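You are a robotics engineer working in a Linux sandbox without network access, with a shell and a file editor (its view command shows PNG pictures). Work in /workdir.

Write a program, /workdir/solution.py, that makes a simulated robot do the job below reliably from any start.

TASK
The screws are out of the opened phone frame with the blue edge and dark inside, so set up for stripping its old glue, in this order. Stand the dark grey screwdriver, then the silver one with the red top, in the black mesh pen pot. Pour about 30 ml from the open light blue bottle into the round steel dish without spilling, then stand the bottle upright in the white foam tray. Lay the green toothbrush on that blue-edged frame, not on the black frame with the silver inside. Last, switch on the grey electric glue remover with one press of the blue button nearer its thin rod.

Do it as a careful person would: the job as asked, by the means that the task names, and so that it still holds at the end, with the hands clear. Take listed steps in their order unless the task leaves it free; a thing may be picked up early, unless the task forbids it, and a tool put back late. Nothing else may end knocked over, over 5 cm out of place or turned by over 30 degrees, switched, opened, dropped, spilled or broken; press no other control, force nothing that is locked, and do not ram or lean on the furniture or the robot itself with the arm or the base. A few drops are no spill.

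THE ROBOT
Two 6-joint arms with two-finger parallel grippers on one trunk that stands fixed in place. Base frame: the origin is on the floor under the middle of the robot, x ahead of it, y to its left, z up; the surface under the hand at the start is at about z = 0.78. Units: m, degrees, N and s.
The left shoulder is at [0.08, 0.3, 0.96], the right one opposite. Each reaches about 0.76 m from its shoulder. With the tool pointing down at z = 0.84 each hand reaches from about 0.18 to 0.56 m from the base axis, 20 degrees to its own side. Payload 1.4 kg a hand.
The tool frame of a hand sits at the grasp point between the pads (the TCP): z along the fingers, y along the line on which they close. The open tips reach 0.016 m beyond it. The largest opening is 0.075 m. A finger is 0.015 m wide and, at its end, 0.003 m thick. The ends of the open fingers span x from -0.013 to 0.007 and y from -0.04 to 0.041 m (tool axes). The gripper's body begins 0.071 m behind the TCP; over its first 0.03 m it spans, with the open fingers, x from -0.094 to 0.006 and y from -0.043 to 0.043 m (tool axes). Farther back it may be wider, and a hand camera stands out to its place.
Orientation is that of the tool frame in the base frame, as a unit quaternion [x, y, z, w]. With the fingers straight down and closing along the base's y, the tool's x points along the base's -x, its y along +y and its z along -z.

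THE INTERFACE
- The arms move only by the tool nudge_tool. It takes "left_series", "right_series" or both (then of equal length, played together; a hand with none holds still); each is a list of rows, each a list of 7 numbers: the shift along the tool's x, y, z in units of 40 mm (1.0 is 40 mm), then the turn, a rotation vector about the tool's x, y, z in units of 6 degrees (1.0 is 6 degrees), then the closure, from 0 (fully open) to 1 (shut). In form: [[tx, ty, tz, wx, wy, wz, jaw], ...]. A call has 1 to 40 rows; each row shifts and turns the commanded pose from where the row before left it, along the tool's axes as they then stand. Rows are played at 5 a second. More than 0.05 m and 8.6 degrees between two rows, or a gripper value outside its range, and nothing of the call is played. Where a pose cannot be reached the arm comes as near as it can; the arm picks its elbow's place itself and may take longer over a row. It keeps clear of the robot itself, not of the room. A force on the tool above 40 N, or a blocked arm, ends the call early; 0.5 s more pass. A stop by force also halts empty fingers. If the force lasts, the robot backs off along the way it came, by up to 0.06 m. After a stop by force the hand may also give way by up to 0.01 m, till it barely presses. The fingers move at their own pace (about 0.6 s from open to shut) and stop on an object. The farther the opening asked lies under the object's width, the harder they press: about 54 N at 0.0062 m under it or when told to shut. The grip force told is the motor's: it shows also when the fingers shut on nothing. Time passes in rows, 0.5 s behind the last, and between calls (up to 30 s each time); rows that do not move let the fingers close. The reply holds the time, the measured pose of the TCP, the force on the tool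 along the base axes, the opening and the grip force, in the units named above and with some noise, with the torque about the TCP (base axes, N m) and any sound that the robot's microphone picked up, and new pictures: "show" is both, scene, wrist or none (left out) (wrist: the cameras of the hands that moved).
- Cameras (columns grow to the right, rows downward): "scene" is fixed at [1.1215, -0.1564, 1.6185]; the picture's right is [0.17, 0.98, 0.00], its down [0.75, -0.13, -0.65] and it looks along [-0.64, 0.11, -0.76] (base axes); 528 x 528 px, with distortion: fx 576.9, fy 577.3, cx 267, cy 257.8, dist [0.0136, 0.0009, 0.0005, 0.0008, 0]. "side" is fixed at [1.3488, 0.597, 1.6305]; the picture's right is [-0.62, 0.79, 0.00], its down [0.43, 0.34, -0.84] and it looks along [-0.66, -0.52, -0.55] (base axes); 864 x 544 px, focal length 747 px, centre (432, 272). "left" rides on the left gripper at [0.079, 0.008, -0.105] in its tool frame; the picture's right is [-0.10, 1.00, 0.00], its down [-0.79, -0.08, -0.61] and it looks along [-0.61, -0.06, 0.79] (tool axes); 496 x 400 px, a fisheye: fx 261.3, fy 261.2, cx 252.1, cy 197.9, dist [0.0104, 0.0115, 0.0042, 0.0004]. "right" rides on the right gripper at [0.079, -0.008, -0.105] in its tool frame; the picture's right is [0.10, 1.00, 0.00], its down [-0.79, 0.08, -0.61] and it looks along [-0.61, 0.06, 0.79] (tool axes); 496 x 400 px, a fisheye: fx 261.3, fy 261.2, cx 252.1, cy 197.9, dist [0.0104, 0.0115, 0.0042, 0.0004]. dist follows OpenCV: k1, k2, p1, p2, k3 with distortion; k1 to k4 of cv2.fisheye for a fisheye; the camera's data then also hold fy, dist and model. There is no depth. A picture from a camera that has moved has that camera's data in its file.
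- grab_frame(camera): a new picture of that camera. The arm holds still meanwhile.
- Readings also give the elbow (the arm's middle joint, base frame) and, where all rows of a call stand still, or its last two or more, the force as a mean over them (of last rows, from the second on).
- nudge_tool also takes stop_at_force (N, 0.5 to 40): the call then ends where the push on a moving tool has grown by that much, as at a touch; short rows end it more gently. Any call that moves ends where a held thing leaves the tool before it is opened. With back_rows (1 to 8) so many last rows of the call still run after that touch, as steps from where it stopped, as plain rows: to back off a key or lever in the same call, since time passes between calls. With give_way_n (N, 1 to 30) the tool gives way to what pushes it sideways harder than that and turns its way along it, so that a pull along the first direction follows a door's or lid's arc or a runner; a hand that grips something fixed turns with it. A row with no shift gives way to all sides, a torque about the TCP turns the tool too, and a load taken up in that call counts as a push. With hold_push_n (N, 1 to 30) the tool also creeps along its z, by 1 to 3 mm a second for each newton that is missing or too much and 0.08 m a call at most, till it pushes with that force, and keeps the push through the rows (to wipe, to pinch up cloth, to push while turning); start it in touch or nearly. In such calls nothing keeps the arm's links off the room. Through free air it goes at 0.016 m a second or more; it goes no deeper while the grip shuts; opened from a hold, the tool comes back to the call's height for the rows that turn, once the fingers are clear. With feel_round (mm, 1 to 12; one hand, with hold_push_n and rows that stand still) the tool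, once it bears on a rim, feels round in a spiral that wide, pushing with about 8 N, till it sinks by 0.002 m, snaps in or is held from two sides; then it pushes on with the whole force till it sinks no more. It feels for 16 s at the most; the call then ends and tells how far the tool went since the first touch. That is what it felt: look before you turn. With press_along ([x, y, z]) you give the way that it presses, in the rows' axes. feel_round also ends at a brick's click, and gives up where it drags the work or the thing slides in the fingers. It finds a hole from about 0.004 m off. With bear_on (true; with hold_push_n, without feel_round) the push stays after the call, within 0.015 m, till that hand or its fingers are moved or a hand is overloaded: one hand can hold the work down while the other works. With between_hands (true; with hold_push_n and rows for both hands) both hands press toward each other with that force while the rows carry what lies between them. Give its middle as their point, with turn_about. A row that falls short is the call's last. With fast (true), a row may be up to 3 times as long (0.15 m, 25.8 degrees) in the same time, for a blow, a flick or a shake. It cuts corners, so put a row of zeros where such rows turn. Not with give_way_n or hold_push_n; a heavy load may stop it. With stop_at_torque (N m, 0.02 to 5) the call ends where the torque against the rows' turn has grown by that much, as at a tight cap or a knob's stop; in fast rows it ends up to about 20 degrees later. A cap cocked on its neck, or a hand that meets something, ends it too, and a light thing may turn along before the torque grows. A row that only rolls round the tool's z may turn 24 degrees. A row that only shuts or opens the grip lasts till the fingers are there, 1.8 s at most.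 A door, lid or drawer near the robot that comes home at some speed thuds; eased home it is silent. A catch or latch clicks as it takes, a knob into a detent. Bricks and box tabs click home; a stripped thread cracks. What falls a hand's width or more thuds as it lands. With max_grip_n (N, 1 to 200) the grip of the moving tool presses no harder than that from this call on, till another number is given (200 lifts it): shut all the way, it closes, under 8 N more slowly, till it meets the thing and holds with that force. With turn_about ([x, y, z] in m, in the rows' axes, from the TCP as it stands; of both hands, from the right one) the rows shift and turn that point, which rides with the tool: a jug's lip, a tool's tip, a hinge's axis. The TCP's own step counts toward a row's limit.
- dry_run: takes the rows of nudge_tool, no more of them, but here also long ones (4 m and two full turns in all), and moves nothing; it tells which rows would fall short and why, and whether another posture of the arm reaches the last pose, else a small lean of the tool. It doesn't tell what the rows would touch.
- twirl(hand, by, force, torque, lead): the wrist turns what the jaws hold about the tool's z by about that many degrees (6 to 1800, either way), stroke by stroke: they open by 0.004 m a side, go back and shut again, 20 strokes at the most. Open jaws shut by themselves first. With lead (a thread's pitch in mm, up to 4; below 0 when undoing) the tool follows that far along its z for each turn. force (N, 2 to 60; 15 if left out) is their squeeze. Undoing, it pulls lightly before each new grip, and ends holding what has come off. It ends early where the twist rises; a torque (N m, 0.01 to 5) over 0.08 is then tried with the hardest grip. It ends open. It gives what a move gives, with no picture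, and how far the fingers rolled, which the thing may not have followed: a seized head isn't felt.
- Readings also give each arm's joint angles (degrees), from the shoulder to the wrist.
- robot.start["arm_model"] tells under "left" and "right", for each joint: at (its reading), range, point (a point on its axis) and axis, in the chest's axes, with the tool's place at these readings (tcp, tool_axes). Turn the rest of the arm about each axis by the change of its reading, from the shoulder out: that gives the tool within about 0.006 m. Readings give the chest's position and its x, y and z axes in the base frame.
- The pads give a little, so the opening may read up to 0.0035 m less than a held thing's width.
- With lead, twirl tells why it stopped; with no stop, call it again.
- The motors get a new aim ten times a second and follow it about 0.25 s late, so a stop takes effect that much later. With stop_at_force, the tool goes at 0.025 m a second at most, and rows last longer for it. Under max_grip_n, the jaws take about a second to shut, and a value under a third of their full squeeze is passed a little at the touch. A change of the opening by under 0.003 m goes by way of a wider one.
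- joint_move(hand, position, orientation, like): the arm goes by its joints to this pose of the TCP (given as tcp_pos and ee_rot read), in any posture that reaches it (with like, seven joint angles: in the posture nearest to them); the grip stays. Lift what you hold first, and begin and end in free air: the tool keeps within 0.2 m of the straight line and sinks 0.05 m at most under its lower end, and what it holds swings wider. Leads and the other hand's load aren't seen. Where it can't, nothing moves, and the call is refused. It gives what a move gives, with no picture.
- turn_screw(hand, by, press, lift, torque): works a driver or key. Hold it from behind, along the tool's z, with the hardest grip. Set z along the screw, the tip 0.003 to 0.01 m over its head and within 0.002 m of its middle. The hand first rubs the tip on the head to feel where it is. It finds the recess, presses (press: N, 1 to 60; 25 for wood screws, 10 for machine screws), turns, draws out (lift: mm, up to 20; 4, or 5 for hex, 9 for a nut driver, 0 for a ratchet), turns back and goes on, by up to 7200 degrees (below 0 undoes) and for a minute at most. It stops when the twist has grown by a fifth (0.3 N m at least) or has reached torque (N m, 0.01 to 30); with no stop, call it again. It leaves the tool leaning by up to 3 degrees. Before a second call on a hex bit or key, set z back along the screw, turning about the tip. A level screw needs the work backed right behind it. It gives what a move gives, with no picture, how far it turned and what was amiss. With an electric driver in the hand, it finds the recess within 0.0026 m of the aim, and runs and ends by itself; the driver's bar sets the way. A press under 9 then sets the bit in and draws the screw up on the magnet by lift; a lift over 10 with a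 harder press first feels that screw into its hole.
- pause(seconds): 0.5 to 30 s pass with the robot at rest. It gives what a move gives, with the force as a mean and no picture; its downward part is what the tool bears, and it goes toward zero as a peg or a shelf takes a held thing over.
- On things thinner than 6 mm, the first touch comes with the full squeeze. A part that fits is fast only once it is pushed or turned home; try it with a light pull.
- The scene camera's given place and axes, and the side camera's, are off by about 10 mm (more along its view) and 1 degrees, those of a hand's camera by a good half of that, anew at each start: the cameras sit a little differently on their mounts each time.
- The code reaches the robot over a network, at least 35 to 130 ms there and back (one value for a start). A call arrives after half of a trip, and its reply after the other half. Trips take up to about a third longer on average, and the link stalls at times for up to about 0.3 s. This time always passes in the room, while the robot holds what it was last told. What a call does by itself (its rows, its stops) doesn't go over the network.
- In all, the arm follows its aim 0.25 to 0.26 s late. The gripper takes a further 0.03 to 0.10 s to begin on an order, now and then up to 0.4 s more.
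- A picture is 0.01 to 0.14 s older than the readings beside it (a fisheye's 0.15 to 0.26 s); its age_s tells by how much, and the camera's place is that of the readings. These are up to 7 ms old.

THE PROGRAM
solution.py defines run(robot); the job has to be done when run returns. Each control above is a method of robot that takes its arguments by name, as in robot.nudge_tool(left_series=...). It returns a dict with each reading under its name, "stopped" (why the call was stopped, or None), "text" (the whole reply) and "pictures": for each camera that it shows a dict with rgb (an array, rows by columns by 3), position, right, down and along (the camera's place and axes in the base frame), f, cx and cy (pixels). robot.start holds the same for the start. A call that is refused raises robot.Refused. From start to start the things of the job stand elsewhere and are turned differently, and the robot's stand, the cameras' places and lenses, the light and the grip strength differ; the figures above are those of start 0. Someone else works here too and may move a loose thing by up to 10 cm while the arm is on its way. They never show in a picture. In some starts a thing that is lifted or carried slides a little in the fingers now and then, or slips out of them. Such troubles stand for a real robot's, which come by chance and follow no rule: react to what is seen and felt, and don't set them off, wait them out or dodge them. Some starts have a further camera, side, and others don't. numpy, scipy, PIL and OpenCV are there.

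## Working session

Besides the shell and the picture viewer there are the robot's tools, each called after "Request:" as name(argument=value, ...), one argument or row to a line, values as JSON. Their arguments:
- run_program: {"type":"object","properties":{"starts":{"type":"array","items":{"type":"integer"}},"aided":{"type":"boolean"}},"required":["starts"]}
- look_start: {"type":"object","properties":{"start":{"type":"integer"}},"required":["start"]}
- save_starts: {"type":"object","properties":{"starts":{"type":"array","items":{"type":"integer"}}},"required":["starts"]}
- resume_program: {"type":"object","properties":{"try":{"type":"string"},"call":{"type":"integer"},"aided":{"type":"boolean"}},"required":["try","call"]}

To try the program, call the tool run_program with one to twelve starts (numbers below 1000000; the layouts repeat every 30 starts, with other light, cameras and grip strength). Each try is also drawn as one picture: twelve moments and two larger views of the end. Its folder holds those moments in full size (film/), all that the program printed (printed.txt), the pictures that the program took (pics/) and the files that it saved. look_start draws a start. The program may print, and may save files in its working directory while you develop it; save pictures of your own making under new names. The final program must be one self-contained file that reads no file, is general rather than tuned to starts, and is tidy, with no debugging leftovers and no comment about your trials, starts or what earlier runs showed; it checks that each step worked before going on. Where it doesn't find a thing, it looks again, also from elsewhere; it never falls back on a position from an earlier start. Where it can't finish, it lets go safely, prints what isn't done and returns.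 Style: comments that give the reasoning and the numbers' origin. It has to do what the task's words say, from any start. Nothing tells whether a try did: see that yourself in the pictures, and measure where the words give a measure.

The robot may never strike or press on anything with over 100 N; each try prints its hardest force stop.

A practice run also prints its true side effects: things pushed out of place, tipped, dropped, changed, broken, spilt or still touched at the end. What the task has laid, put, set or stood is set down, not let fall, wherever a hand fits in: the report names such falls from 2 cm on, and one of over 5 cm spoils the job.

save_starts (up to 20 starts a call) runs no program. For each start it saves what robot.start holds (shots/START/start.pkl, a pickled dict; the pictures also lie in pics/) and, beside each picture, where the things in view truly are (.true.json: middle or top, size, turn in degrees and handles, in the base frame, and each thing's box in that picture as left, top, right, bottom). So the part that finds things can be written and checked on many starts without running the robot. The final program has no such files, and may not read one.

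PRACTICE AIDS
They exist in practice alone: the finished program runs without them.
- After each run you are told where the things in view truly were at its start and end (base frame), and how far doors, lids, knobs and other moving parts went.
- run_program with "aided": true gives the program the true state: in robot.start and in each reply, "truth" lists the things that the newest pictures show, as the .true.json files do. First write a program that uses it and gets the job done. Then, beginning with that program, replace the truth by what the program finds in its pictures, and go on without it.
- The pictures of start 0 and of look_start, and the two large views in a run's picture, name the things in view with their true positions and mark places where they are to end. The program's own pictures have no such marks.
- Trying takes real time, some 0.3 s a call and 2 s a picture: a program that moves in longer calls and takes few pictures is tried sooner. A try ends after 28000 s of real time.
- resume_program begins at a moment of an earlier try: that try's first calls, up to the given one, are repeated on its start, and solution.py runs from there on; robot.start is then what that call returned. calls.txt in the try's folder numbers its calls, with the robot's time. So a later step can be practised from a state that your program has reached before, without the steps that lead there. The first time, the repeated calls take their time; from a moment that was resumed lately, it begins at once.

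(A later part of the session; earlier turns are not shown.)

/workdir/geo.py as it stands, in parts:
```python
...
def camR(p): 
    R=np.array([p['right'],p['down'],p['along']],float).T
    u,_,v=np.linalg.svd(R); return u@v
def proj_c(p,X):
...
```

```bash
cd /workdir; cat > kin.py <<'E'
import numpy as np
from scipy.spatial.transform import Rotation as Rot
def rv(v): return Rot.from_rotvec(v).as_matrix()
J=[0,1,3,4,5,6]
class Kin:
    def __init__(s,m,chest=(0,0,.96)):
        s.at=np.radians(m['at'])[J]; s.lim=np.radians(m['range'])[J]
        s.pt=np.array(m['point'])[J]+chest; s.ax=np.array(m['axis'])[J]; s.ax/=np.linalg.norm(s.ax,axis=1)[:,None]
        s.tcp=np.array(m['tcp'])+chest; u,_,v=np.linalg.svd(np.array(m['tool_axes']).T); s.R0=u@v
    def fk(s,q,full=False):
        R=np.eye(3);t=np.zeros(3);P=[];A=[]
        for i in range(6):
            P.append(R@s.pt[i]+t);A.append(R@s.ax[i])
            Ri=rv(s.ax[i]*(q[i]-s.at[i])); t=t+R@(s.pt[i]-Ri@s.pt[i]); R=R@Ri
        if full: return R@s.tcp+t,R@s.R0,np.array(P),np.array(A)
        return R@s.tcp+t,R@s.R0
    def ik(s,p,R,q):
        q=q.copy()
        for _ in range(60):
            p1,R1,P,A=s.fk(q,True)
            e=np.r_[p-p1,.2*Rot.from_matrix(R@R1.T).as_rotvec()]
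            if np.linalg.norm(e)<1e-4: return q
            Jm=np.vstack([np.cross(A,p1-P).T,.2*A.T])
            d=Jm.T@np.linalg.solve(Jm@Jm.T+1e-4*np.eye(6),e)
            q=np.clip(q+d*min(1,.4/np.abs(d).max()),s.lim[:,0],s.lim[:,1])
        return None
DOWN=np.diag([-1.,1,-1])
def ori(az,tilt,roll=0):
    return Rot.from_euler('z',az,degrees=True).as_matrix()@Rot.from_euler('y',-tilt,degrees=True).as_matrix()@DOWN@Rot.from_euler('z',roll,degrees=True).as_matrix()
class Arm:
    def __init__(s,robot,side):
        s.robot=robot;s.side=side;s.r=robot.start;s.p,s.R=s.meas();s.jaw=1-s.r[side+'_grip_width']/.075
        if 'arm_model' in robot.start: s.kin=Kin(robot.start['arm_model'][side])
    def meas(s): return np.array(s.r[s.side+'_tcp_pos']),Rot.from_quat(s.r[s.side+'_ee_rot']).as_matrix()
    def q(s): return np.radians(s.r[s.side+'_joint angles'])[J]
    def go(s,p=None,R=None,jaw=None,step=.03,turn=7,hold=0,**kw):
        p=s.p if p is None else np.array(p,float);R=s.R if R is None else R
        if jaw is not None: s.jaw=jaw
        w=Rot.from_matrix(s.R.T@R).as_rotvec()
        n=int(max(1,np.ceil(np.linalg.norm(p-s.p)/step),np.ceil(np.degrees(np.linalg.norm(w))/turn)))
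        rows=[];Rk=s.R
        for k in range(n):
            rows.append([*(Rk.T@(p-s.p)/n/.04),*(np.degrees(w)/n/6),s.jaw]);Rk=Rk@rv(w/n)
        rows+=[[0]*6+[s.jaw]]*hold
        rows=[[float(x) for x in r] for r in rows]
        for i in range(0,len(rows),40):
            s.r=s.robot.nudge_tool(**{s.side+'_series':rows[i:i+40]},**kw)
            if s.r['stopped']: break
        s.p,s.R=p,R
        return s.r
    def err(s):
        p,R=s.meas(); return ((p-s.p)*1e3).round(1),np.degrees(Rot.from_matrix(R@s.R.T).as_rotvec()).round(1)
E
cat > solution.py <<'E'
import sys; sys.path.insert(0,'/workdir')
from kin import *
import pickle
def run(robot):
    rng=np.random.default_rng(1); log=[]
    for side,sg in (('left',1),('right',-1)):
        a=Arm(robot,side); a.go(a.p+[0,0,.12])
        n=0
        while n<26:
            p=np.array([rng.uniform(.33,.62),sg*rng.uniform(-.05,.28),rng.uniform(.97,1.04)])
            az=np.degrees(np.arctan2(p[1]-sg*.3,p[0]-.06))
            R=ori(az+rng.uniform(-50,50),rng.uniform(-15,35),rng.uniform(-40,40))
            q=a.q();ok=True
            w=Rot.from_matrix(a.R.T@R).as_rotvec()
            for f in np.linspace(0,1,6)[1:]:
                q=a.kin.ik(a.p+f*(p-a.p),a.R@rv(f*w),q)
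                if q is None or np.any(q<a.kin.lim[:,0]+.05) or np.any(q>a.kin.lim[:,1]-.05): ok=False;break
            if not ok: continue
            r=a.go(p,R,hold=2,show='wrist'); n+=1
            pk,Rk=a.kin.fk(a.q())
            print(side,n,p.round(2),*a.err(),((pk-a.meas()[0])*1e3).round(1),r[side+'_ft_force'],r['stopped'])
            log.append((side,r))
        a.go([.38,sg*.3,1.0],ori(0,0))
    pickle.dump((robot.start,log),open('log.pkl','wb'))
E
```

```text
(no output)
```

Request:
run_program(
  starts=[0,1],
)

```text
start 0: the program ran to its end; ended at 156 s after 56 calls; force stops 0; side effects: none; picture: runs/004_start0/film.png
truly, at the start (base frame, m): grey precision screwdriver middle [0.395, 0.164, 0.787], turned 125.0 degrees; pen pot middle [0.47, 0.026, 0.829], turned 82.0 degrees; silver precision screwdriver middle [0.486, 0.262, 0.786], turned -148.0 degrees; alcohol bottle middle [0.619, -0.291, 0.841], turned -57.0 degrees; steel screw dish middle [0.64, -0.17, 0.792], turned -90.0 degrees; foam screen tray top [0.72, -0.32, 0.784], turned -90.0 degrees; cleaning toothbrush middle [0.528, 0.168, 0.786], turned -56.0 degrees; blue phone frame middle [0.448, -0.13, 0.786], turned -123.0 degrees; glue remover power button middle [0.454, -0.221, 0.807], slid to -0.0 (shut 0.0, open 0.002); glue remover speed button middle [0.413, -0.223, 0.807], slid to -0.0 (shut 0.0, open 0.002); electric glue remover middle [0.421, -0.223, 0.794], turned 3.0 degrees; black phone frame middle [0.433, -0.394, 0.784], turned -90.0 degrees; screen glue tube middle [0.517, 0.316, 0.79], turned -138.0 degrees; phone middle [0.445, 0.41, 0.784], turned -82.0 degrees; peeled screen film middle [0.511, -0.313, 0.78], its own corners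 [[0.436, -0.267, 0.78], [0.428, -0.333, 0.78], [0.588, -0.365, 0.78], [0.591, -0.293, 0.781]], 100% lying open; silver screwdriver swivel top middle [0.544, 0.297, 0.789], turned to -0.0 degrees (shut 0.0, open 360.0)
truly, at the end (base frame, m): grey precision screwdriver middle [0.395, 0.164, 0.787], turned 125.0 degrees; pen pot middle [0.47, 0.026, 0.829], turned 82.0 degrees; silver precision screwdriver middle [0.486, 0.262, 0.786], turned -148.0 degrees; alcohol bottle middle [0.619, -0.291, 0.841], turned -57.0 degrees; steel screw dish middle [0.64, -0.17, 0.792], turned -90.0 degrees; foam screen tray top [0.72, -0.32, 0.784], turned -90.0 degrees; cleaning toothbrush middle [0.528, 0.168, 0.786], turned -56.0 degrees; blue phone frame middle [0.448, -0.13, 0.786], turned -123.0 degrees; glue remover power button middle [0.454, -0.221, 0.807], slid to -0.0 (shut 0.0, open 0.002); contact cleaner spray button middle [0.446, -0.497, 1.021], slid to -0.0 (shut 0.0, open 0.002); glue remover speed button middle [0.413, -0.223, 0.807], slid to -0.0 (shut 0.0, open 0.002); electric glue remover middle [0.421, -0.223, 0.794], turned 3.0 degrees; contact cleaner can middle [0.446, -0.497, 0.896], turned 154.0 degrees; black phone frame middle [0.433, -0.394, 0.784], turned -90.0 degrees; phone middle [0.445, 0.41, 0.784], turned -82.0 degrees; screen glue tube middle [0.517, 0.316, 0.79], turned -138.0 degrees
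truly, parts that move: glue remover power button slides from 0 (shut) to 2 (open) mm: -0 at the start, -0 to -0 on the way, -0 at the end; glue remover speed button slides from 0 (shut) to 2 (open) mm: -0 at the start, -0 to -0 on the way, -0 at the end; silver screwdriver swivel top turns from 0 (shut) to 360 (open) degrees: -0 at the start, -0 to -0 on the way, -0 at the end; glue remover rod turns from 0 (shut) to 360 (open) degrees: 0 at the start, 0 to 0 on the way, 0 at the end; grey screwdriver swivel top turns from 0 (shut) to 360 (open) degrees: -0 at the start, -0 to -0 on the way, -0 at the end; contact cleaner spray button slides from 0 (shut) to 2 (open) mm: -0 at the start, -0 to -0 on the way, -0 at the end; screen heater dial turns from 0 (shut) to 180 (open) degrees: 0 at the start, 0 to 0 on the way, 0 at the end; tweezers spring leg turns from 0 (shut) to 3 (open) degrees: -0 at the start, -0 to -0 on the way, -0 at the end
-1.4 -1.1 -0.3] [ 0.3 -0.1 -0.3] [0.1 0.1 0.2] [-3.3, -1.3, -1.6] None
right 3 [ 0.35 -0.05  0.99] [-2.  -0.6  0.4] [ 0.5 -0.2  0.3] [ 0.4 -0.1 -0.2] [-4.2, -3.7, -3.0] None
right 4 [ 0.44 -0.06  1.02] [-2.1  0.6  2.7] [ 0.3 -0.   0.8] [-0.1 -0.2  0.1] [-0.3, -0.5, 0.5] None
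right 5 [ 0.37 -0.09  1.01] [ 3.9 -0.4 -0.4] [-0.2  0.1 -0.4] [-0.   0.2  0.2] [3.3, 2.9, 3.2] None
right 6 [ 0.45 -0.18  0.99] [-0.3 -0.9 -1.6] [-0.5  0.6 -0.3] [ 0.  -0.   0.1] [3.0, 1.7, -0.2] None
right 7 [ 0.56 -0.12  0.99] [-1.  -1.8  4.1] [ 0.2 -0.   0.4] [-0.2 -0.4 -0.7] [-4.4, -2.1, -0.9] None
right 8 [ 0.38 -0.22  0.99] [ 1.8 -0.1 -2.2] [-0.2  0.2 -0. ] [0.1 0.1 0.5] [4.8, 1.2, 1.2] None
right 9 [ 0.46 -0.24  1.  ] [-1.1  2.  -1.7] [0.2 0.7 0.8] [ 0.2 -0.4  0.5] [3.8, 1.3, 1.1] None
right 10 [ 0.39 -0.15  1.01] [-0.5 -2.9  0.9] [-0.4 -0.4  0.2] [-0.1  0.3  0.2] [-2.9, -1.9, -1.2] None
right 11 [ 0.39 -0.11  0.98] [ 1.3 -1.7 -1.9] [-0.8  0.   0.1] [-0.3  0.2 -0.5] [3.3, 1.5, 1.2] None
right 12 [ 0.46 -0.22  0.99] [-1.2  0.2  2. ] [-0.3 -0.4 -0.3] [ 0.1 -0.1 -0. ] [-2.3, 0.5, -1.0] None
right 13 [ 0.51 -0.22  1.04] [-1.9  1.2  2.4] [ 0.1 -0.2  0.5] [ 0.1 -0.4  0.1] [-5.2, -2.2, -2.9] None
right 14 [ 0.37 -0.11  1.  ] [ 3.  -0.5 -2.8] [-0.2  0.2 -0.7] [ 0.3 -0.5 -0.2] [2.1, 1.5, 1.4] None
right 15 [ 0.45 -0.04  1.02] [-0.6 -0.5  2. ] [-0.1 -0.1 -0.4] [ 0.  -0.2  0.7] [-5.3, -2.6, -2.9] None
right 16 [ 0.46 -0.04  0.99] [-0.8  0.  -5.3] [-0.5  0.7 -0.2] [ 0.1 -0.2 -0.2] [3.1, 2.4, 0.6] None
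right 17 [ 0.43 -0.06  1.03] [-0.6 -1.1  2. ] [ 0.4 -0.1  0.2] [-0.2 -0.  -0.3] [-2.4, -3.0, -1.0] None
right 18 [ 0.42 -0.08  0.98] [-2.1  0.4 -3.3] [-0.2  0.8  0.8] [0.  0.4 0.4] [0.9, 0.4, -0.1] None
right 19 [ 0.46 -0.18  1.03] [-0.2 -1.6  0.7] [-0.1 -0.1 -0.7] [ 0.  -0.  -0.4] [-3.6, -1.4, -2.7] None
right 20 [ 0.49 -0.16  1.01] [-2.3 -2.5  2.4] [0.5 0.1 0.1] [-0.2  0.2 -0.2] [-4.9, -3.0, -2.9] None
right 21 [ 0.37 -0.15  1.03] [ 0.6 -0.9  2.8] [0.3 0.4 0.4] [-0.1 -0.1 -0.4] [3.3, 2.2, 3.9] None
right 22 [ 0.54 -0.24  0.99] [-1.9  0.1  2.7] [-0.2 -0.1 -0.2] [-0.1  0.2 -0.5] [-4.2, 0.1, -1.3] None
right 23 [ 0.46 -0.26  0.97] [ 2.   1.1 -1.5] [0.  0.5 0.5] [-0.1  0.1 -0.3] [3.5, 1.2, 1.3] None
right 24 [ 0.37 -0.27  0.99] [-1.4  0.6 -3.5] [-0.4  0.7 -0.7] [-0.2  0.   0.3] [-0.2, 1.2, -1.3] None
right 25 [ 0.42 -0.06  0.98] [ 2.1 -1.8  0.7] [-0.4 -0.1 -0.2] [0.3 0.4 0.2] [-5.6, -1.6, -2.6] None
right 26 [ 0.41 -0.27  1.  ] [-2.1  1.1  1.3] [0.3 0.3 0.1] [0.  0.2 0.3] [-4.0, 0.4, -2.0] None

start 1: the program ran to its end; ended at 154 s after 56 calls; force stops 0; side effects: none; picture: runs/004_start1/film.png
truly, at the start (base frame, m): grey precision screwdriver middle [0.395, 0.214, 0.787], turned 125.0 degrees; pen pot middle [0.48, 0.07, 0.829], turned -90.0 degrees; silver precision screwdriver middle [0.486, 0.312, 0.786], turned -148.0 degrees; alcohol bottle middle [0.626, -0.231, 0.841], turned -179.0 degrees; steel screw dish middle [0.611, -0.138, 0.792], turned 6.0 degrees; foam screen tray top [0.72, -0.27, 0.784], turned -90.0 degrees; cleaning toothbrush middle [0.528, 0.218, 0.786], turned -56.0 degrees; blue phone frame middle [0.448, -0.08, 0.786], turned -123.0 degrees; glue remover power button middle [0.454, -0.171, 0.807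], slid to -0.0 (shut 0.0, open 0.002); black phone frame middle [0.433, -0.344, 0.784], turned -90.0 degrees; glue remover speed button middle [0.413, -0.173, 0.807], slid to -0.0 (shut 0.0, open 0.002); contact cleaner can middle [0.446, -0.447, 0.896], turned 154.0 degrees; electric glue remover middle [0.421, -0.173, 0.794], turned 3.0 degrees; peeled screen film middle [0.511, -0.263, 0.78], its own corners [[0.436, -0.217, 0.78], [0.428, -0.283, 0.78], [0.588, -0.315, 0.78], [0.591, -0.243, 0.781]], 100% lying open; grey screwdriver swivel top middle [0.429, 0.165, 0.789], turned to -0.0 degrees (shut 0.0, open 360.0); screen glue tube middle [0.517, 0.366, 0.79], turned -138.0 degrees
truly, at the end (base frame, m): grey precision screwdriver middle [0.395, 0.214, 0.787], turned 125.0 degrees; pen pot middle [0.48, 0.07, 0.829], turned -90.0 degrees; silver precision screwdriver middle [0.486, 0.312, 0.786], turned -148.0 degrees; alcohol bottle middle [0.626, -0.231, 0.841], turned -179.0 degrees; steel screw dish middle [0.611, -0.138, 0.792], turned 6.0 degrees; foam screen tray top [0.72, -0.27, 0.784], turned -90.0 degrees; cleaning toothbrush middle [0.528, 0.218, 0.786], turned -56.0 degrees; blue phone frame middle [0.448, -0.08, 0.786], turned -123.0 degrees; glue remover power button middle [0.454, -0.171, 0.807], slid to -0.0 (shut 0.0, open 0.002); contact cleaner spray button middle [0.446, -0.447, 1.021], slid to -0.0 (shut 0.0, open 0.002); contact cleaner can middle [0.446, -0.447, 0.896], turned 154.0 degrees; black phone frame middle [0.433, -0.344, 0.784], turned -90.0 degrees; glue remover speed button middle [0.413, -0.173, 0.807], slid to -0.0 (shut 0.0, open 0.002); electric glue remover middle [0.421, -0.173, 0.794], turned 3.0 degrees;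 grey screwdriver swivel top middle [0.429, 0.165, 0.789], turned to -0.0 degrees (shut 0.0, open 360.0); screen glue tube middle [0.517, 0.366, 0.79], turned -138.0 degrees
truly, parts that move: glue remover power button slides from 0 (shut) to 2 (open) mm: -0 at the start, -0 to -0 on the way, -0 at the end; glue remover speed button slides from 0 (shut) to 2 (open) mm: -0 at the start, -0 to -0 on the way, -0 at the end; grey screwdriver swivel top turns from 0 (shut) to 360 (open) degrees: -0 at the start, -0 to -0 on the way, -0 at the end; glue remover rod turns from 0 (shut) to 360 (open) degrees: 0 at the start, 0 to 0 on the way, 0 at the end; contact cleaner spray button slides from 0 (shut) to 2 (open) mm: -0 at the start, -0 to -0 on the way, -0 at the end; silver screwdriver swivel top turns from 0 (shut) to 360 (open) degrees: -0 at the start, -0 to -0 on the way, -0 at the end; tweezers spring leg turns from 0 (shut) to 3 (open) degrees: -0 at the start, -0 to -0 on the way, -0 at the end
5] [ 0.7 -0.  -0.4] [-0.  -0.  -0.2] [-2.7, -1.6, -2.7] None
right 3 [ 0.35 -0.05  0.99] [-2.9 -0.7  0.3] [ 0.4 -0.2  0.2] [ 0.3 -0.2  0.4] [-7.0, -6.8, -4.1] None
right 4 [ 0.44 -0.06  1.02] [-2.3  1.4  2.7] [ 0.4 -0.1  0.4] [-0.2 -0.2 -0.3] [-3.3, -0.8, -1.8] None
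right 5 [ 0.37 -0.09  1.01] [ 1.8 -2.9 -1.4] [-0.3  0.2 -0.9] [-0.2 -0.  -0.1] [4.7, 1.6, 3.0] None
right 6 [ 0.45 -0.18  0.99] [-1.6  0.9 -2. ] [-0.3  0.5 -0.4] [0.1 0.3 0.2] [3.7, 1.6, 1.1] None
right 7 [ 0.56 -0.12  0.99] [-1.3 -2.3  4. ] [ 0.2 -0.3  0.1] [-0.  -0.2 -0.3] [-12.5, -6.4, -5.2] None
right 8 [ 0.38 -0.22  0.99] [ 3.3  1.4 -2.1] [-0.2  0.2 -0.1] [0.4 0.  0. ] [2.4, 0.8, -0.2] None
right 9 [ 0.46 -0.24  1.  ] [-0.3  0.6 -3.7] [-0.1  0.7  0.4] [ 0.2 -0.1  0.6] [3.0, 1.4, 2.0] None
right 10 [ 0.39 -0.15  1.01] [-0.6 -2.   0.8] [-0.1 -0.2  0.2] [-0.1  0.   0.1] [-2.5, -1.0, -2.8] None
right 11 [ 0.39 -0.11  0.98] [ 1.  -1.5 -2.4] [-0.5  0.4 -0.3] [-0.3  0.3 -0.3] [4.7, 0.8, 1.1] None
right 12 [ 0.46 -0.22  0.99] [-1.2  1.   1.6] [-0.4 -0.4 -0.1] [ 0.  -0.2 -0.1] [-4.6, 0.1, -2.4] None
right 13 [ 0.51 -0.22  1.04] [-0.9  1.1  1.6] [ 0.2 -0.4  0.5] [-0.1 -0.5  0.3] [-5.6, -1.0, -3.5] None
right 14 [ 0.37 -0.11  1.  ] [ 0.2 -2.7 -3.7] [-0.5  0.3 -0.6] [-0.3  0.1 -0.4] [4.2, 1.5, 0.5] None
right 15 [ 0.45 -0.04  1.02] [-1.3 -2.7  1.9] [-0.  -0.5 -0.5] [-0.2  0.1  0. ] [-6.8, -2.9, -3.6] None
right 16 [ 0.46 -0.04  0.99] [-0.5 -0.5 -4.2] [-0.9  0.8 -0.1] [-0.2  0.2 -0.4] [3.8, 2.5, 0.8] None
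right 17 [ 0.43 -0.06  1.03] [-0.7 -2.7  1.6] [ 0.4 -0.3  0.3] [ 0.1 -0.1 -0.1] [-6.9, -6.0, -5.8] None
right 18 [ 0.42 -0.08  0.98] [-1.7  0.4 -3.1] [-0.3  0.8  0.5] [ 0.1 -0.   0.5] [2.8, 2.7, 1.4] None
right 19 [ 0.46 -0.18  1.03] [0.8 2.9 0.4] [ 0.1 -0.4 -0.2] [-0.  -0.  -0.2] [1.1, 0.9, 0.5] None
right 20 [ 0.49 -0.16  1.01] [-0.1 -0.1  4. ] [ 0.3 -0.4 -0. ] [ 0.1 -0.4 -0. ] [-4.8, -3.1, -3.2] None
right 21 [ 0.37 -0.15  1.03] [ 0.2  1.  -2. ] [-0.1  0.7  0.2] [ 0.5 -0.1  0.3] [2.5, 0.6, 2.1] None
right 22 [ 0.54 -0.24  0.99] [-1.3  0.6  4.2] [-0.  -0.2 -0.3] [-0.1  0.2  0.1] [-0.6, -0.8, 0.0] None
right 23 [ 0.46 -0.26  0.97] [ 2.9  0.8 -3.1] [0.1 0.4 0.3] [0.3 0.4 0.6] [4.3, 0.4, 0.7] None
right 24 [ 0.37 -0.27  0.99] [-0.5  0.9 -3.9] [-0.1  1.  -0.6] [ 0.1  0.2 -0. ] [-1.2, 1.7, -2.0] None
right 25 [ 0.42 -0.06  0.98] [-0.4 -1.9  2.3] [-0.  -0.5 -0.2] [-0.3  0.1  0.1] [-4.8, -3.3, -2.3] None
right 26 [ 0.41 -0.27  1.  ] [-0.5  1.1  0.7] [ 0.1 -0.   0.3] [-0.2 -0.4  0.4] [-2.6, 0.4, -0.7] None
```

```bash
cd /workdir; cat > sfm.py <<'E'
from geo import *; from kin import *
import sys, itertools
from scipy.optimize import least_squares
from scipy.sparse import lil_matrix
np.set_printoptions(suppress=True,linewidth=200)
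def rect(p,R,t,x0,y0,n,m,res=.001,z=.783):
    X=np.stack(np.broadcast_arrays(x0+res*np.arange(n)[:,None],y0+res*np.arange(m)[None,:],z),-1)
    Xc=(X-t)@R; uv=proj_c(p,Xc).astype(np.float32)
    im=cv2.remap(p['rgb'],uv[...,0],uv[...,1],cv2.INTER_CUBIC)
    ok=(uv[...,0]>5)&(uv[...,0]<490)&(uv[...,1]>5)&(uv[...,1]<394)&(np.linalg.norm(Xc,axis=-1)<.5)
    return im,ok,uv
if __name__=='__main__':
    st,log=pickle.load(open(sys.argv[1]+'/log.pkl','rb'))
    W=[]
    for side,r in log[:3]+log[26:29]:
        p=r['pictures'][side]; im,ok,_=rect(p,camR(p),p['position'],.3,-.45,500,900)
        W.append(im*ok[...,None])
    cv2.imwrite('view/a.png',np.hstack([np.vstack(W[:3]),np.vstack(W[3:])])[...,::-1])
E
python3 sfm.py runs/004_start0
```

```text
(no output)
```

View /workdir/view/a.png

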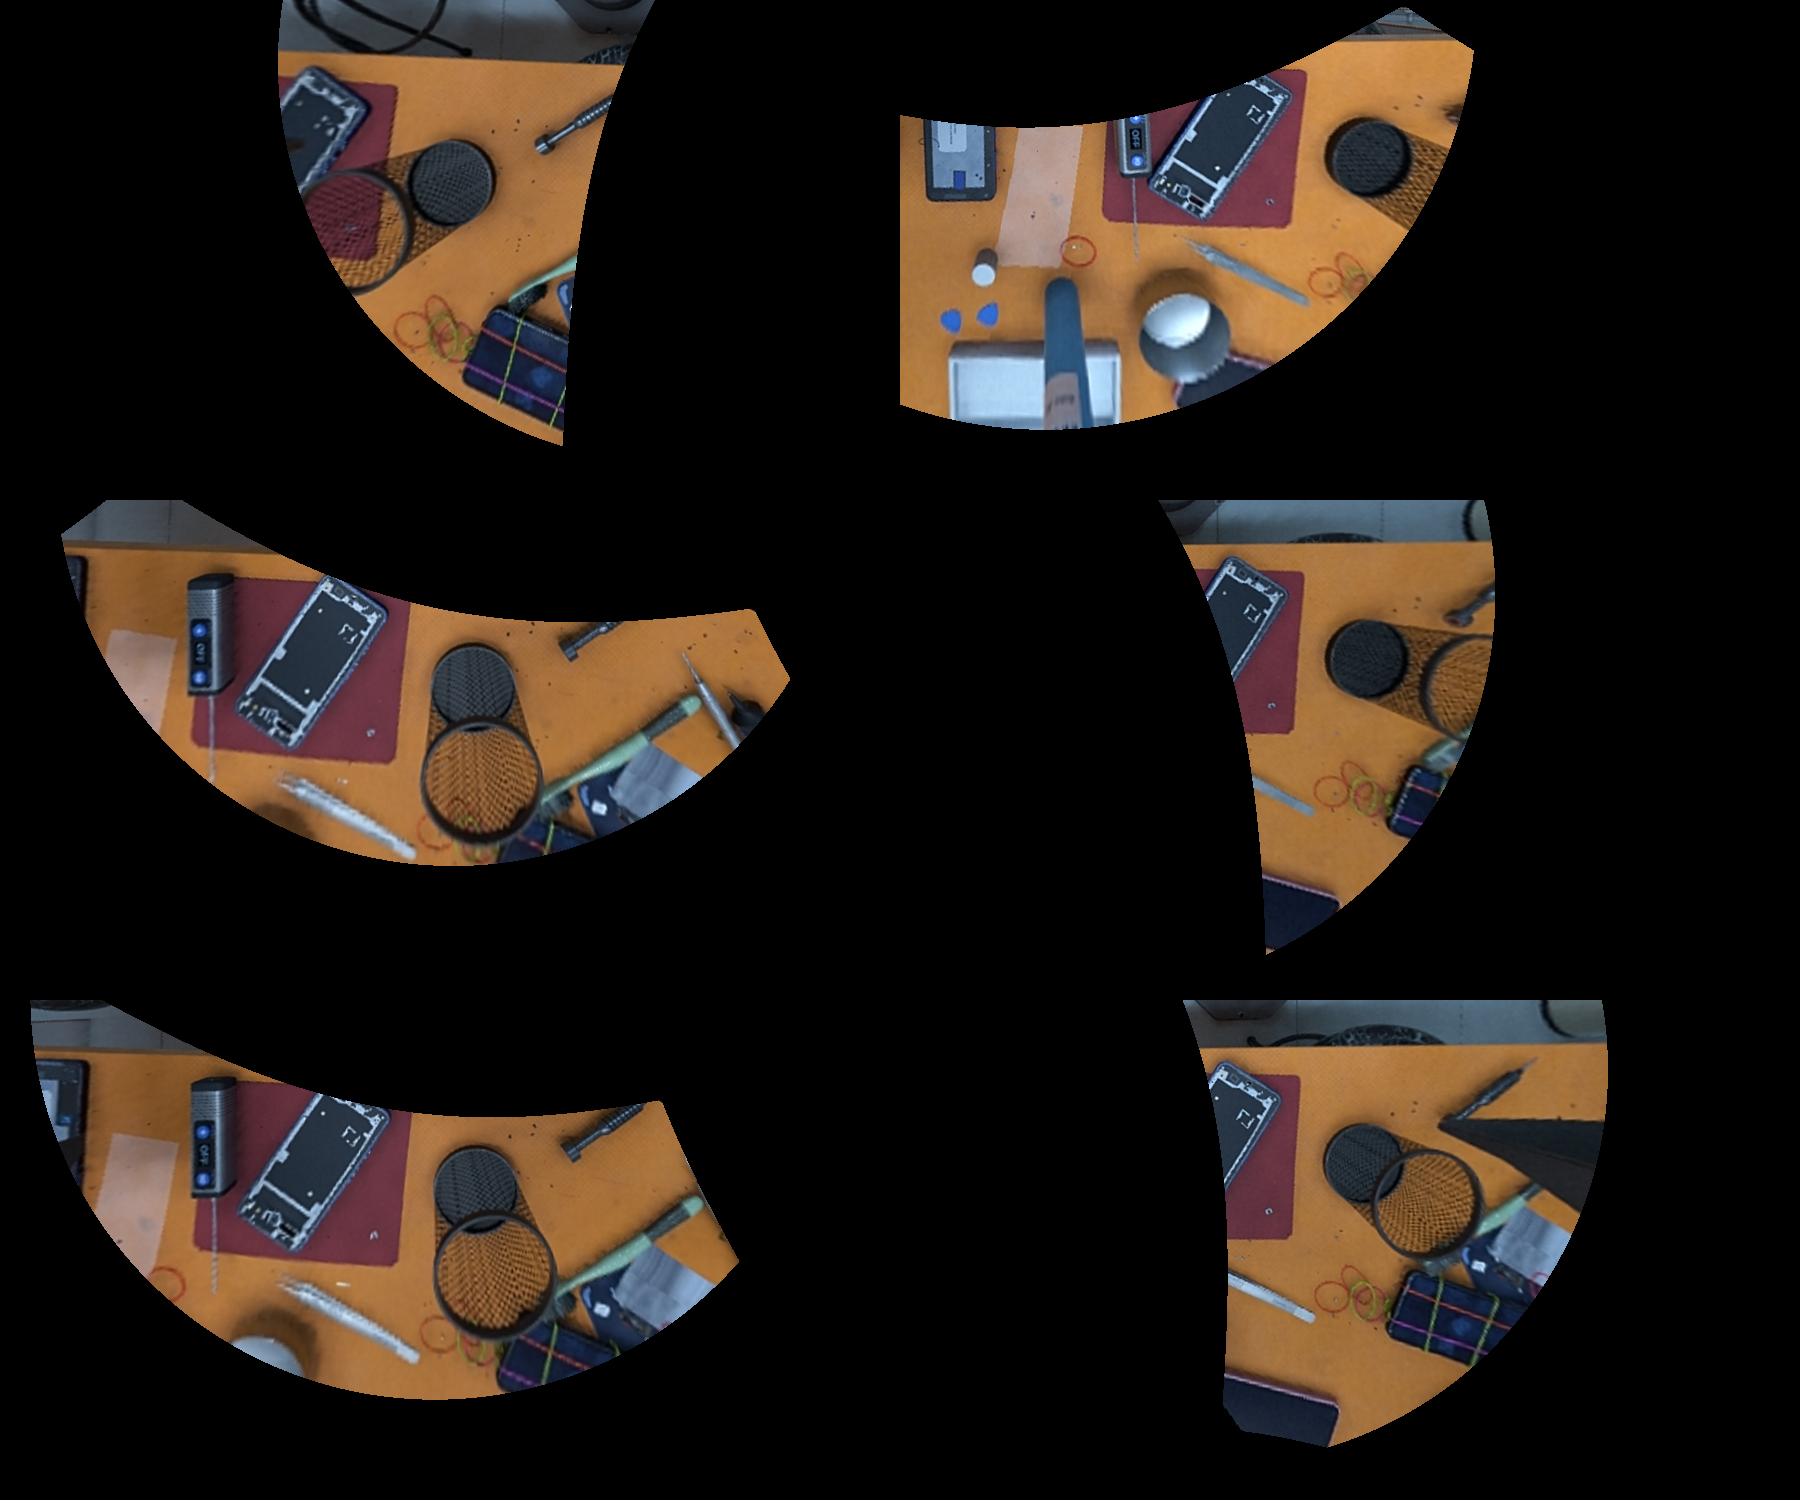

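```bash
cd /workdir; cat > sfm.py <<'E'
from geo import *; from kin import *
import sys, itertools, time
import scipy.sparse as sp, scipy.sparse.linalg as spl
np.set_printoptions(suppress=True,linewidth=200)
X0,Y0,N,M,RES,Z=.33,-.55,550,1100,.001,.784
def fingermask(p):
    m=np.ones((400,496),np.uint8)
    cv2.fillPoly(m,[np.array([[185,165],[205,165],[215,290],[325,290],[315,160],[345,160],[450,280],[450,400],[90,400],[90,280]])],0)
    return m
def rect(p,R,t,mask=None):
    X=np.stack(np.broadcast_arrays(X0+RES*np.arange(N)[:,None],Y0+RES*np.arange(M)[None,:],Z),-1)
    Xc=(X-t)@R; uv=proj_c(p,Xc).astype(np.float32)
    im=cv2.remap(p['rgb'],uv[...,0],uv[...,1],cv2.INTER_CUBIC)
    H,W=p['rgb'].shape[:2]
    ok=(uv[...,0]>3)&(uv[...,0]<W-4)&(uv[...,1]>3)&(uv[...,1]<H-4)
    if p.get('model')=='fisheye':
        ok&=(np.linalg.norm(Xc,axis=-1)<.52)&(cv2.remap(fingermask(p),uv[...,0],uv[...,1],cv2.INTER_NEAREST)>0)
    return cv2.GaussianBlur(im.astype(np.float32),(0,0),1.2),ok,uv
def skew(v):
    S=np.zeros(v.shape[:-1]+(3,3));S[...,0,1]=-v[...,2];S[...,0,2]=v[...,1];S[...,1,2]=-v[...,0];return S-S.swapaxes(-1,-2)
def match(P,Rs,ts,win,h=12):
    V=[rect(p,R,t) for p,R,t in zip(P,Rs,ts)]
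    V=[(im,cv2.erode(ok.astype(np.uint8),np.ones((2*h+1,2*h+1)),borderValue=0),None) for im,ok,uv in V]
    obs=[];X=[]
    for i,(im,ok,_) in enumerate(V):
        c=cv2.goodFeaturesToTrack(im.mean(2),40,.01,14,mask=ok,blockSize=7)
        for x,y in ([] if c is None else c[:,0].astype(int)):
            T=im[y-h:y+h+1,x-h:x+h+1];o=[(i,x,y)]
            for k,(im2,ok2,_) in enumerate(V):
                if k==i or not ok2[y,x]: continue
                a,b=max(0,y-h-win),max(0,x-h-win)
                S=cv2.matchTemplate(im2[a:y+h+1+win,b:x+h+1+win],T,cv2.TM_CCOEFF_NORMED)
                _,mx,_,(u,v)=cv2.minMaxLoc(S)
                if mx<.85 or u in(0,S.shape[1]-1) or v in (0,S.shape[0]-1) or not ok2[a+v+h,b+u+h]: continue
                du=(S[v,u-1]-S[v,u+1])/(2*(S[v,u-1]+S[v,u+1]-2*mx)); dv=(S[v-1,u]-S[v+1,u])/(2*(S[v-1,u]+S[v+1,u]-2*mx))
                o.append((k,b+u+h+du,a+v+h+dv))
            if len(o)<3: continue
            for k,u,v in o:
                d=(np.array([X0+RES*v,Y0+RES*u,Z])-ts[k])@Rs[k]; obs.append((k,len(X),*(d/np.linalg.norm(d))))
            X.append([X0+RES*y,Y0+RES*x,Z])
    return np.array(obs),np.array(X)
def ba(obs,X,Rs,ts,R0,t0,scales):
    vi,li,d=obs[:,0].astype(int),obs[:,1].astype(int),obs[:,2:]
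    b1=np.cross(d,[0,1,0]);b1/=np.linalg.norm(b1,axis=1)[:,None];B=np.stack([b1,np.cross(d,b1)],1)*261
    nv,nl,no=len(Rs),len(X),len(obs)
    for sc in scales:
        D=X[li]-ts[vi];rho=np.linalg.norm(D,axis=1);A=B@Rs[vi].swapaxes(1,2)/rho[:,None,None]
        r=(A@D[...,None])[...,0];A=A-r[...,None]*(D/rho[:,None]**2)[:,None,:]
        w=1/np.sqrt(1+(r**2).sum(1)/sc**2)/.7
        Jb=np.concatenate([A@skew(D),-A,A],2)*w[:,None,None]
        cols=np.concatenate([vi[:,None]*6+np.arange(6),nv*6+li[:,None]*3+np.arange(3)],1)
        Jm=sp.csr_matrix((Jb.ravel(),(np.repeat(np.arange(2*no),9),np.repeat(cols,2,0).ravel())),shape=(2*no,nv*6+nl*3))
        pw=np.r_[np.tile([1/.2]*3+[1/.01]*3,nv),np.stack([np.zeros(nl)+1,np.zeros(nl)+1,1/.01/np.sqrt(1+((X[:,2]-Z)/.005)**2)],1).ravel()]
        pr=np.r_[np.c_[Rot.from_matrix(Rs@R0.swapaxes(1,2)).as_rotvec(),ts-t0].ravel(),((X-Z)*[0,0,1]).ravel()]
        dx=-spl.spsolve((Jm.T@Jm+sp.diags(pw**2)).tocsc(),Jm.T@(r*w[:,None]).ravel()+pw**2*pr)
        dv=dx[:nv*6].reshape(-1,6);Rs=rv(dv[:,:3])@Rs;ts=ts+dv[:,3:];X=X+dx[nv*6:].reshape(-1,3)
    return Rs,ts,X,np.linalg.norm(r,axis=1)
if __name__=='__main__':
    st,log=pickle.load(open(sys.argv[1]+'/log.pkl','rb'))
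    P=[r['pictures'][s] for s,r in log]
    R0=np.array([camR(p) for p in P]);t0=np.array([p['position'] for p in P]);Rs,ts=R0,t0
    for win in (35,12):
        t=time.time();obs,X=match(P,Rs,ts,win)
        Rs,ts,X,e=ba(obs,X,Rs,ts,R0,t0,[10,5,3,2,1,1,1,1])
        print(len(obs),len(X),np.percentile(e,[50,75,90]),time.time()-t)
    pickle.dump((Rs,ts,X,obs,e),open(sys.argv[1]+'/sfm.pkl','wb'))
E
python3 sfm.py runs/004_start0 & python3 sfm.py runs/004_start1; wait
cat > ana.py <<'E'
from sfm import *
st,log=pickle.load(open(sys.argv[1]+'/log.pkl','rb'));Rs,ts,X,obs,e=pickle.load(open(sys.argv[1]+'/sfm.pkl','rb'))
print(np.histogram((X[:,2]-.78)*1e3,np.arange(-6,16,1))[0])
for i,(s,r) in enumerate(log):
    if i%3: continue
    p=r['pictures'][s];Rt=Rot.from_quat(r[s+'_ee_rot']).as_matrix();pt=np.array(r[s+'_tcp_pos'])
    dR=Rs[i]@camR(p).T; w=Rot.from_matrix(dR).as_rotvec()
    tcp=ts[i]+dR@(pt-p['position'])
    print(s[0],((obs[:,0]==i)&(e<1.5)).sum(),np.round(r[s+'_joint angles'])[J],'rot',np.degrees(w).round(1),'tool',np.degrees(w@Rt).round(1),'cam',((ts[i]-p['position'])*1e3).round(1),'tcp',((tcp-pt)*1e3).round(1))
E
python3 ana.py runs/004_start0
```

```text
31931 1883 [0.18226033 0.31988108 0.7153902 ] 79.88870596885681
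33889 1805 [0.12491135 0.2684373  0.60286519] 40.93520736694336
29483 1866 [0.1837937  0.32176329 0.77999378] 82.44655513763428
35569 1787 [0.11823226 0.24218825 0.53157496] 40.97979378700256
[ 26  69  71  76  44  28  74  76  79 265 319 152  76  56  59  13   5  24  22  48  16]
l 293 [ 33.   5.  94.  69.  79. -69.] rot [0.3 2.7 2.8] tool [ 1.9  0.1 -3.4] cam [-1.8 14.2 -3.4] tcp [-0.6 13.8 -3.1]
l 928 [25.  7. 93. 64. 97. 28.] rot [-0.3  1.7  2.5] tool [-0.5  1.7 -2.5] cam [ 0.2 -4.7  0.5] tcp [-2.  -0.6 -2.7]
l 396 [ 3.  8. 86. 70. 86. -5.] rot [-1.1  1.9  2.6] tool [ 0.5  1.6 -3. ] cam [-2.2 -4.3  2.6] tcp [-3.7 -1.2 -0.4]
l 866 [ 42.  19.  78.  60.  86. -18.] rot [0.3 2.3 2.6] tool [ 0.7  1.5 -3. ] cam [-3.9  5.9 -4.8] tcp [-2.   8.7 -7.4]
l 650 [ 49.  33.  60.  79.  91. -29.] rot [0.7 1.8 2.9] tool [ 1.3  1.3 -3. ] cam [-1.4  9.3 -2.3] tcp [-0.1 11.5 -4.1]
l 489 [40. 24. 79. 52. 67.  0.] rot [0.8 2.8 2.5] tool [-0.   1.4 -3.6] cam [-2.7  4.4 -1.1] tcp [-0.5  7.7 -5.4]
l 377 [ 15.  46.  37.  80. 109.   9.] rot [-1.   1.5  2.2] tool [ 0.3  2.  -2. ] cam [ 2.  -3.3 -3. ] tcp [-0.3 -0.3 -6.1]
l 614 [10. 13. 83. 55. 92. 28.] rot [-1.1  1.9  2.2] tool [-0.7  1.7 -2.5] cam [ 2.5 -5.7  1.3] tcp [-0.  -2.3 -3. ]
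l 515 [ 4. 19. 82. 78. 91. 33.] rot [-0.2  1.6  2.8] tool [-0.6  1.6 -2.8] cam [ 6.5 -6.9  3.3] tcp [ 1.8 -3.7  1.1]
r 301 [ 24.   5.  91.  63.  70. -71.] rot [ 0.8 -1.6 -0.4] tool [ 1.7 -0.6 -0.2] cam [ 2.8 -2.5  4. ] tcp [ 5.3 -1.7  5.6]
r 793 [34. 20. 74. 71. 92.  6.] rot [ 1.9 -2.4 -0.6] tool [-0.4 -3.   0.7] cam [-4.2  1.7 -3.5] tcp [-0.3  3.4  2.1]
r 610 [ 18.  19.  80.  79.  90. -33.] rot [ 1.3 -2.4 -0.3] tool [ 1.  -2.5  0.3] cam [-0.1 -2.3 -2.5] tcp [ 4.4 -0.3  1.2]
r 914 [24. 10. 97. 50. 88. 34.] rot [ 1.4 -2.9 -0.6] tool [-1.6 -2.8  0.5] cam [-5.1  1.9 -3.3] tcp [-1.6  2.2  2.8]
r 819 [30. 16. 82. 66. 89.  6.] rot [ 1.7 -2.5 -0.6] tool [-0.4 -3.   0.6] cam [-4.   0.6 -4.2] tcp [0.1 2.  1.5]
r 577 [36. 31. 54. 74. 97.  8.] rot [ 2.2 -2.2 -0.4] tool [-0.7 -2.9  0.9] cam [-4.6  2.5 -3.2] tcp [-1.7  4.3  2.7]
r 613 [ 17.  38.  46.  84. 100.  61.] rot [ 0.8 -3.3 -0.6] tool [-2.6 -1.9  1.1] cam [-2.7  5.6 -2.9] tcp [1.2 5.9 1.3]
r 199 [  9.   8. 101.  43. 109.  65.] rot [ 0.5 -3.5 -0.4] tool [-2.8 -1.6  1.4] cam [-1.6  5.3 -1.1] tcp [0.7 5.1 3.5]
r 565 [ 2. 19. 78. 78. 92. 43.] rot [-0.  -3.4 -0.3] tool [-2.2 -2.6  0.4] cam [-2.8  3.  -4.2] tcp [2.6 2.6 0.4]
```

```bash
cd /workdir; cat > ana2.py <<'E'
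from sfm import *
from scipy.optimize import least_squares
for run in sys.argv[1:]:
  st,log=pickle.load(open(run+'/log.pkl','rb'));Rs,ts,X,obs,e=pickle.load(open(run+'/sfm.pkl','rb'))
  K={s:Kin(st['arm_model'][s]) for s in('left','right')}
  D=[]
  for i,(s,r) in enumerate(log):
    if ((obs[:,0]==i)&(e<1.5)).sum()<150: continue
    p=r['pictures'][s];Rt=Rot.from_quat(r[s+'_ee_rot']).as_matrix();pt=np.array(r[s+'_tcp_pos'])
    q=np.radians(r[s+'_joint angles'])[J];pk,Rk,P,A=K[s].fk(q,True)
    # rough gravity torque
    com=[((P[1]+P[2])/2,1.3,1),((P[2]+P[3])/2,1.,2),(P[4],.45,3),(P[5],.4,4),(pk+Rk@[-.01,0,-.11],.75,5)]
    tau=np.array([sum(A[j]@np.cross(c-P[j],[0,0,-9.81*m]) for c,m,l in com if l>=j) for j in range(6)])
    D.append((s,i,camR(p),np.array(p['position']),P,A,Rt,tau))
  for mode in ('off','off+sag','off+sag+scale'):
    def res(x):
      out=[]
      G=rv(x[:3]);
      for s,i,Rc,tc,P,A,Rt,tau in D:
        y=x[7:31] if s=='left' else x[31:55]
        dq=y[:6].copy()
        if 'sag' in mode: dq+=y[12:18]*tau
        if 'scale' in mode: dq+=y[18:24]*np.radians(np.array(log[i][1][s+'_joint angles'])[J]-np.array(st[s+'_joint angles'])[J])
        R=rv(Rt@y[6:9])@Rc;t=tc+Rt@y[9:12]
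        for j in range(5,-1,-1):
            Rj=rv(A[j]*dq[j]);R=Rj@R;t=Rj@(t-P[j])+P[j]
        c=np.array([.5,0,.78])
        out.append(np.r_[Rot.from_matrix(G@Rs[i]@R.T).as_rotvec()*250,(G@(ts[i]-c)*(1+x[6])+c+x[3:6]-t)*1e3])
      pr=np.tile(np.r_[[1/.1]*6,[1/.015]*3,[1/.006]*3,[1/.02]*6,[1/.03]*6],2)
      return np.r_[np.concatenate(out),x[7:]*pr*.5,x[:7]*10]
    r=least_squares(res,np.zeros(55),loss='soft_l1');x=r.x;E=r.fun[:6*len(D)].reshape(-1,6)
    print(run,mode,'rms deg',np.degrees(E[:,:3].std(0)/250).round(2),'mm',E[:,3:].std(0).round(2),'gauge',np.degrees(x[:3]).round(2),(x[3:7]*1e3).round(1))
    for y in (x[7:31],x[31:55]): print('   off',np.degrees(y[:6]).round(2),'mount',np.degrees(y[6:9]).round(2),(y[9:12]*1e3).round(1),'sag',np.degrees(y[12:18]).round(2),'sc',y[18:].round(3))
E
python3 ana2.py runs/004_start0 runs/004_start1
```

```text
runs/004_start0 off rms deg [0.1  0.15 0.15] mm [0.6  0.68 0.82] gauge [-0.21  0.24  1.4 ] [-4.4 10.   2.  -8.4]
   off [-2.14  0.42  0.45  1.33 -0.84  2.24] mount [ 0.05 -0.32  0.09] [ 5.3 -3.9 -2.2] sag [ 0. -0.  0.  0. -0.  0.] sc [ 0.  0. -0.  0. -0.  0.]
   off [ 1.97  0.37  0.08 -2.68  0.62  0.83] mount [-0.64 -0.37  0.16] [ 3.6 -2.9 -4.3] sag [0. 0. 0. 0. 0. 0.] sc [0. 0. 0. 0. 0. 0.]
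runs/004_start0 off+sag rms deg [0.07 0.11 0.15] mm [0.57 0.63 0.7 ] gauge [-0.22  0.32  1.33] [-5.9  9.3  2.  -9. ]
   off [-2.01 -0.13  0.2   1.41 -0.91  2.35] mount [ 0.02 -0.21  0.14] [ 5.5 -3.7 -1.4] sag [-0.    0.05  0.03  0.18  0.93  0.37] sc [-0.  0.  0.  0.  0.  0.]
   off [ 1.98 -0.62  0.12 -2.66  0.62  0.95] mount [-0.63 -0.23  0.13] [ 4.  -3.  -3.2] sag [0.   0.08 0.01 0.34 1.57 0.38] sc [0. 0. 0. 0. 0. 0.]
runs/004_start0 off+sag+scale rms deg [0.07 0.1  0.12] mm [0.58 0.61 0.61] gauge [-0.25  0.34  1.33] [ -5.6   9.    1.3 -10.8]
   off [-1.87 -1.07  1.6   1.23 -0.92  2.43] mount [ 0.04 -0.47  0.17] [ 5.1 -3.6 -1.6] sag [-0.    0.17 -0.2   0.25 -0.23 -0.38] sc [-0.006 -0.019 -0.    -0.    -0.017 -0.002]
   off [ 2.08 -1.14  0.63 -2.71  0.64  0.94] mount [-0.63 -0.49  0.13] [ 3.3 -3.  -3. ] sag [ 0.    0.15 -0.06  0.3   0.64  0.54] sc [-0.005 -0.011 -0.001  0.001 -0.013  0.001]
runs/004_start1 off rms deg [0.17 0.15 0.15] mm [0.66 0.84 0.57] gauge [-0.23  0.97  0.2 ] [ -3.8  -1.9  -4.9 -15.3]
   off [-0.17  0.88  0.74 -0.05  0.15  2.27] mount [ 0.08 -0.4   0.03] [-7.2 -0.8  3.7] sag [-0.  0. -0. -0. -0.  0.] sc [-0.  0.  0.  0.  0.  0.]
   off [ 2.04  0.99  0.82  0.25  3.28 -4.95] mount [ 0.18 -0.16 -0.18] [-2.8  1.4  0.1] sag [0. 0. 0. 0. 0. 0.] sc [0. 0. 0. 0. 0. 0.]
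runs/004_start1 off+sag rms deg [0.15 0.11 0.15] mm [0.58 0.85 0.55] gauge [-0.19  1.04  0.18] [ -5.   -1.7  -5.1 -15.6]
   off [-0.13  0.17  0.2   0.03  0.13  2.25] mount [ 0.03 -0.21  0.  ] [-7.  -0.9  4.6] sag [-0.    0.06  0.09  0.16  1.42 -0.6 ] sc [0. 0. 0. 0. 0. 0.]
   off [ 2.11  0.48  0.57  0.19  3.24 -4.9 ] mount [ 0.17 -0.05 -0.13] [-2.4  1.5  0.9] sag [-0.    0.04  0.05  0.33  1.25  0.26] sc [0. 0. 0. 0. 0. 0.]
runs/004_start1 off+sag+scale rms deg [0.15 0.1  0.12] mm [0.53 0.74 0.48] gauge [-0.21  1.05  0.27] [ -3.7  -1.3  -6.1 -15.7]
   off [-0.2  -0.26  1.23 -0.26  0.16  2.23] mount [ 0.09 -0.32 -0.01] [-6.7 -1.   5.1] sag [ 0.    0.14 -0.1   0.73  0.92 -1.36] sc [-0.002 -0.003  0.013  0.014 -0.009 -0.002]
   off [ 2.23 -0.59  1.07 -0.19  3.23 -5.01] mount [ 0.17 -0.23 -0.12] [-2.9  1.5  0.5] sag [-0.    0.2  -0.05  0.65  0.54 -0.01] sc [-0.007 -0.021  0.003  0.013 -0.01   0.   ]
```

```bash
cd /workdir; cat > solution.py <<'E'
import sys; sys.path.insert(0,'/workdir')
from kin import *
import pickle
def run(robot):
    log=[]
    L=Arm(robot,'left');R=Arm(robot,'right')
    L.go(L.p+[0,0,.1]);R.go(R.p+[0,0,.1])
    # left looks sideways at the right hand
    r=robot.joint_move(hand='left',position=[.42,.12,1.06],orientation=Rot.from_matrix(ori(-75,50)).as_quat().tolist())
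    R.go([.42,-.12,.98],ori(0,0))
    for az in (-60,-15,30,75,120,140):
        for jaw in (0,1):
            r=R.go(R=ori(az,0),jaw=jaw,hold=4,show='both')
            g=robot.grab_frame(camera='left');s=robot.grab_frame(camera='side')
            log.append((r,g['pictures']['left'],s['pictures']['side']))
    pickle.dump((robot.start,log),open('log.pkl','wb'))
E
```

```text
(no output)
```

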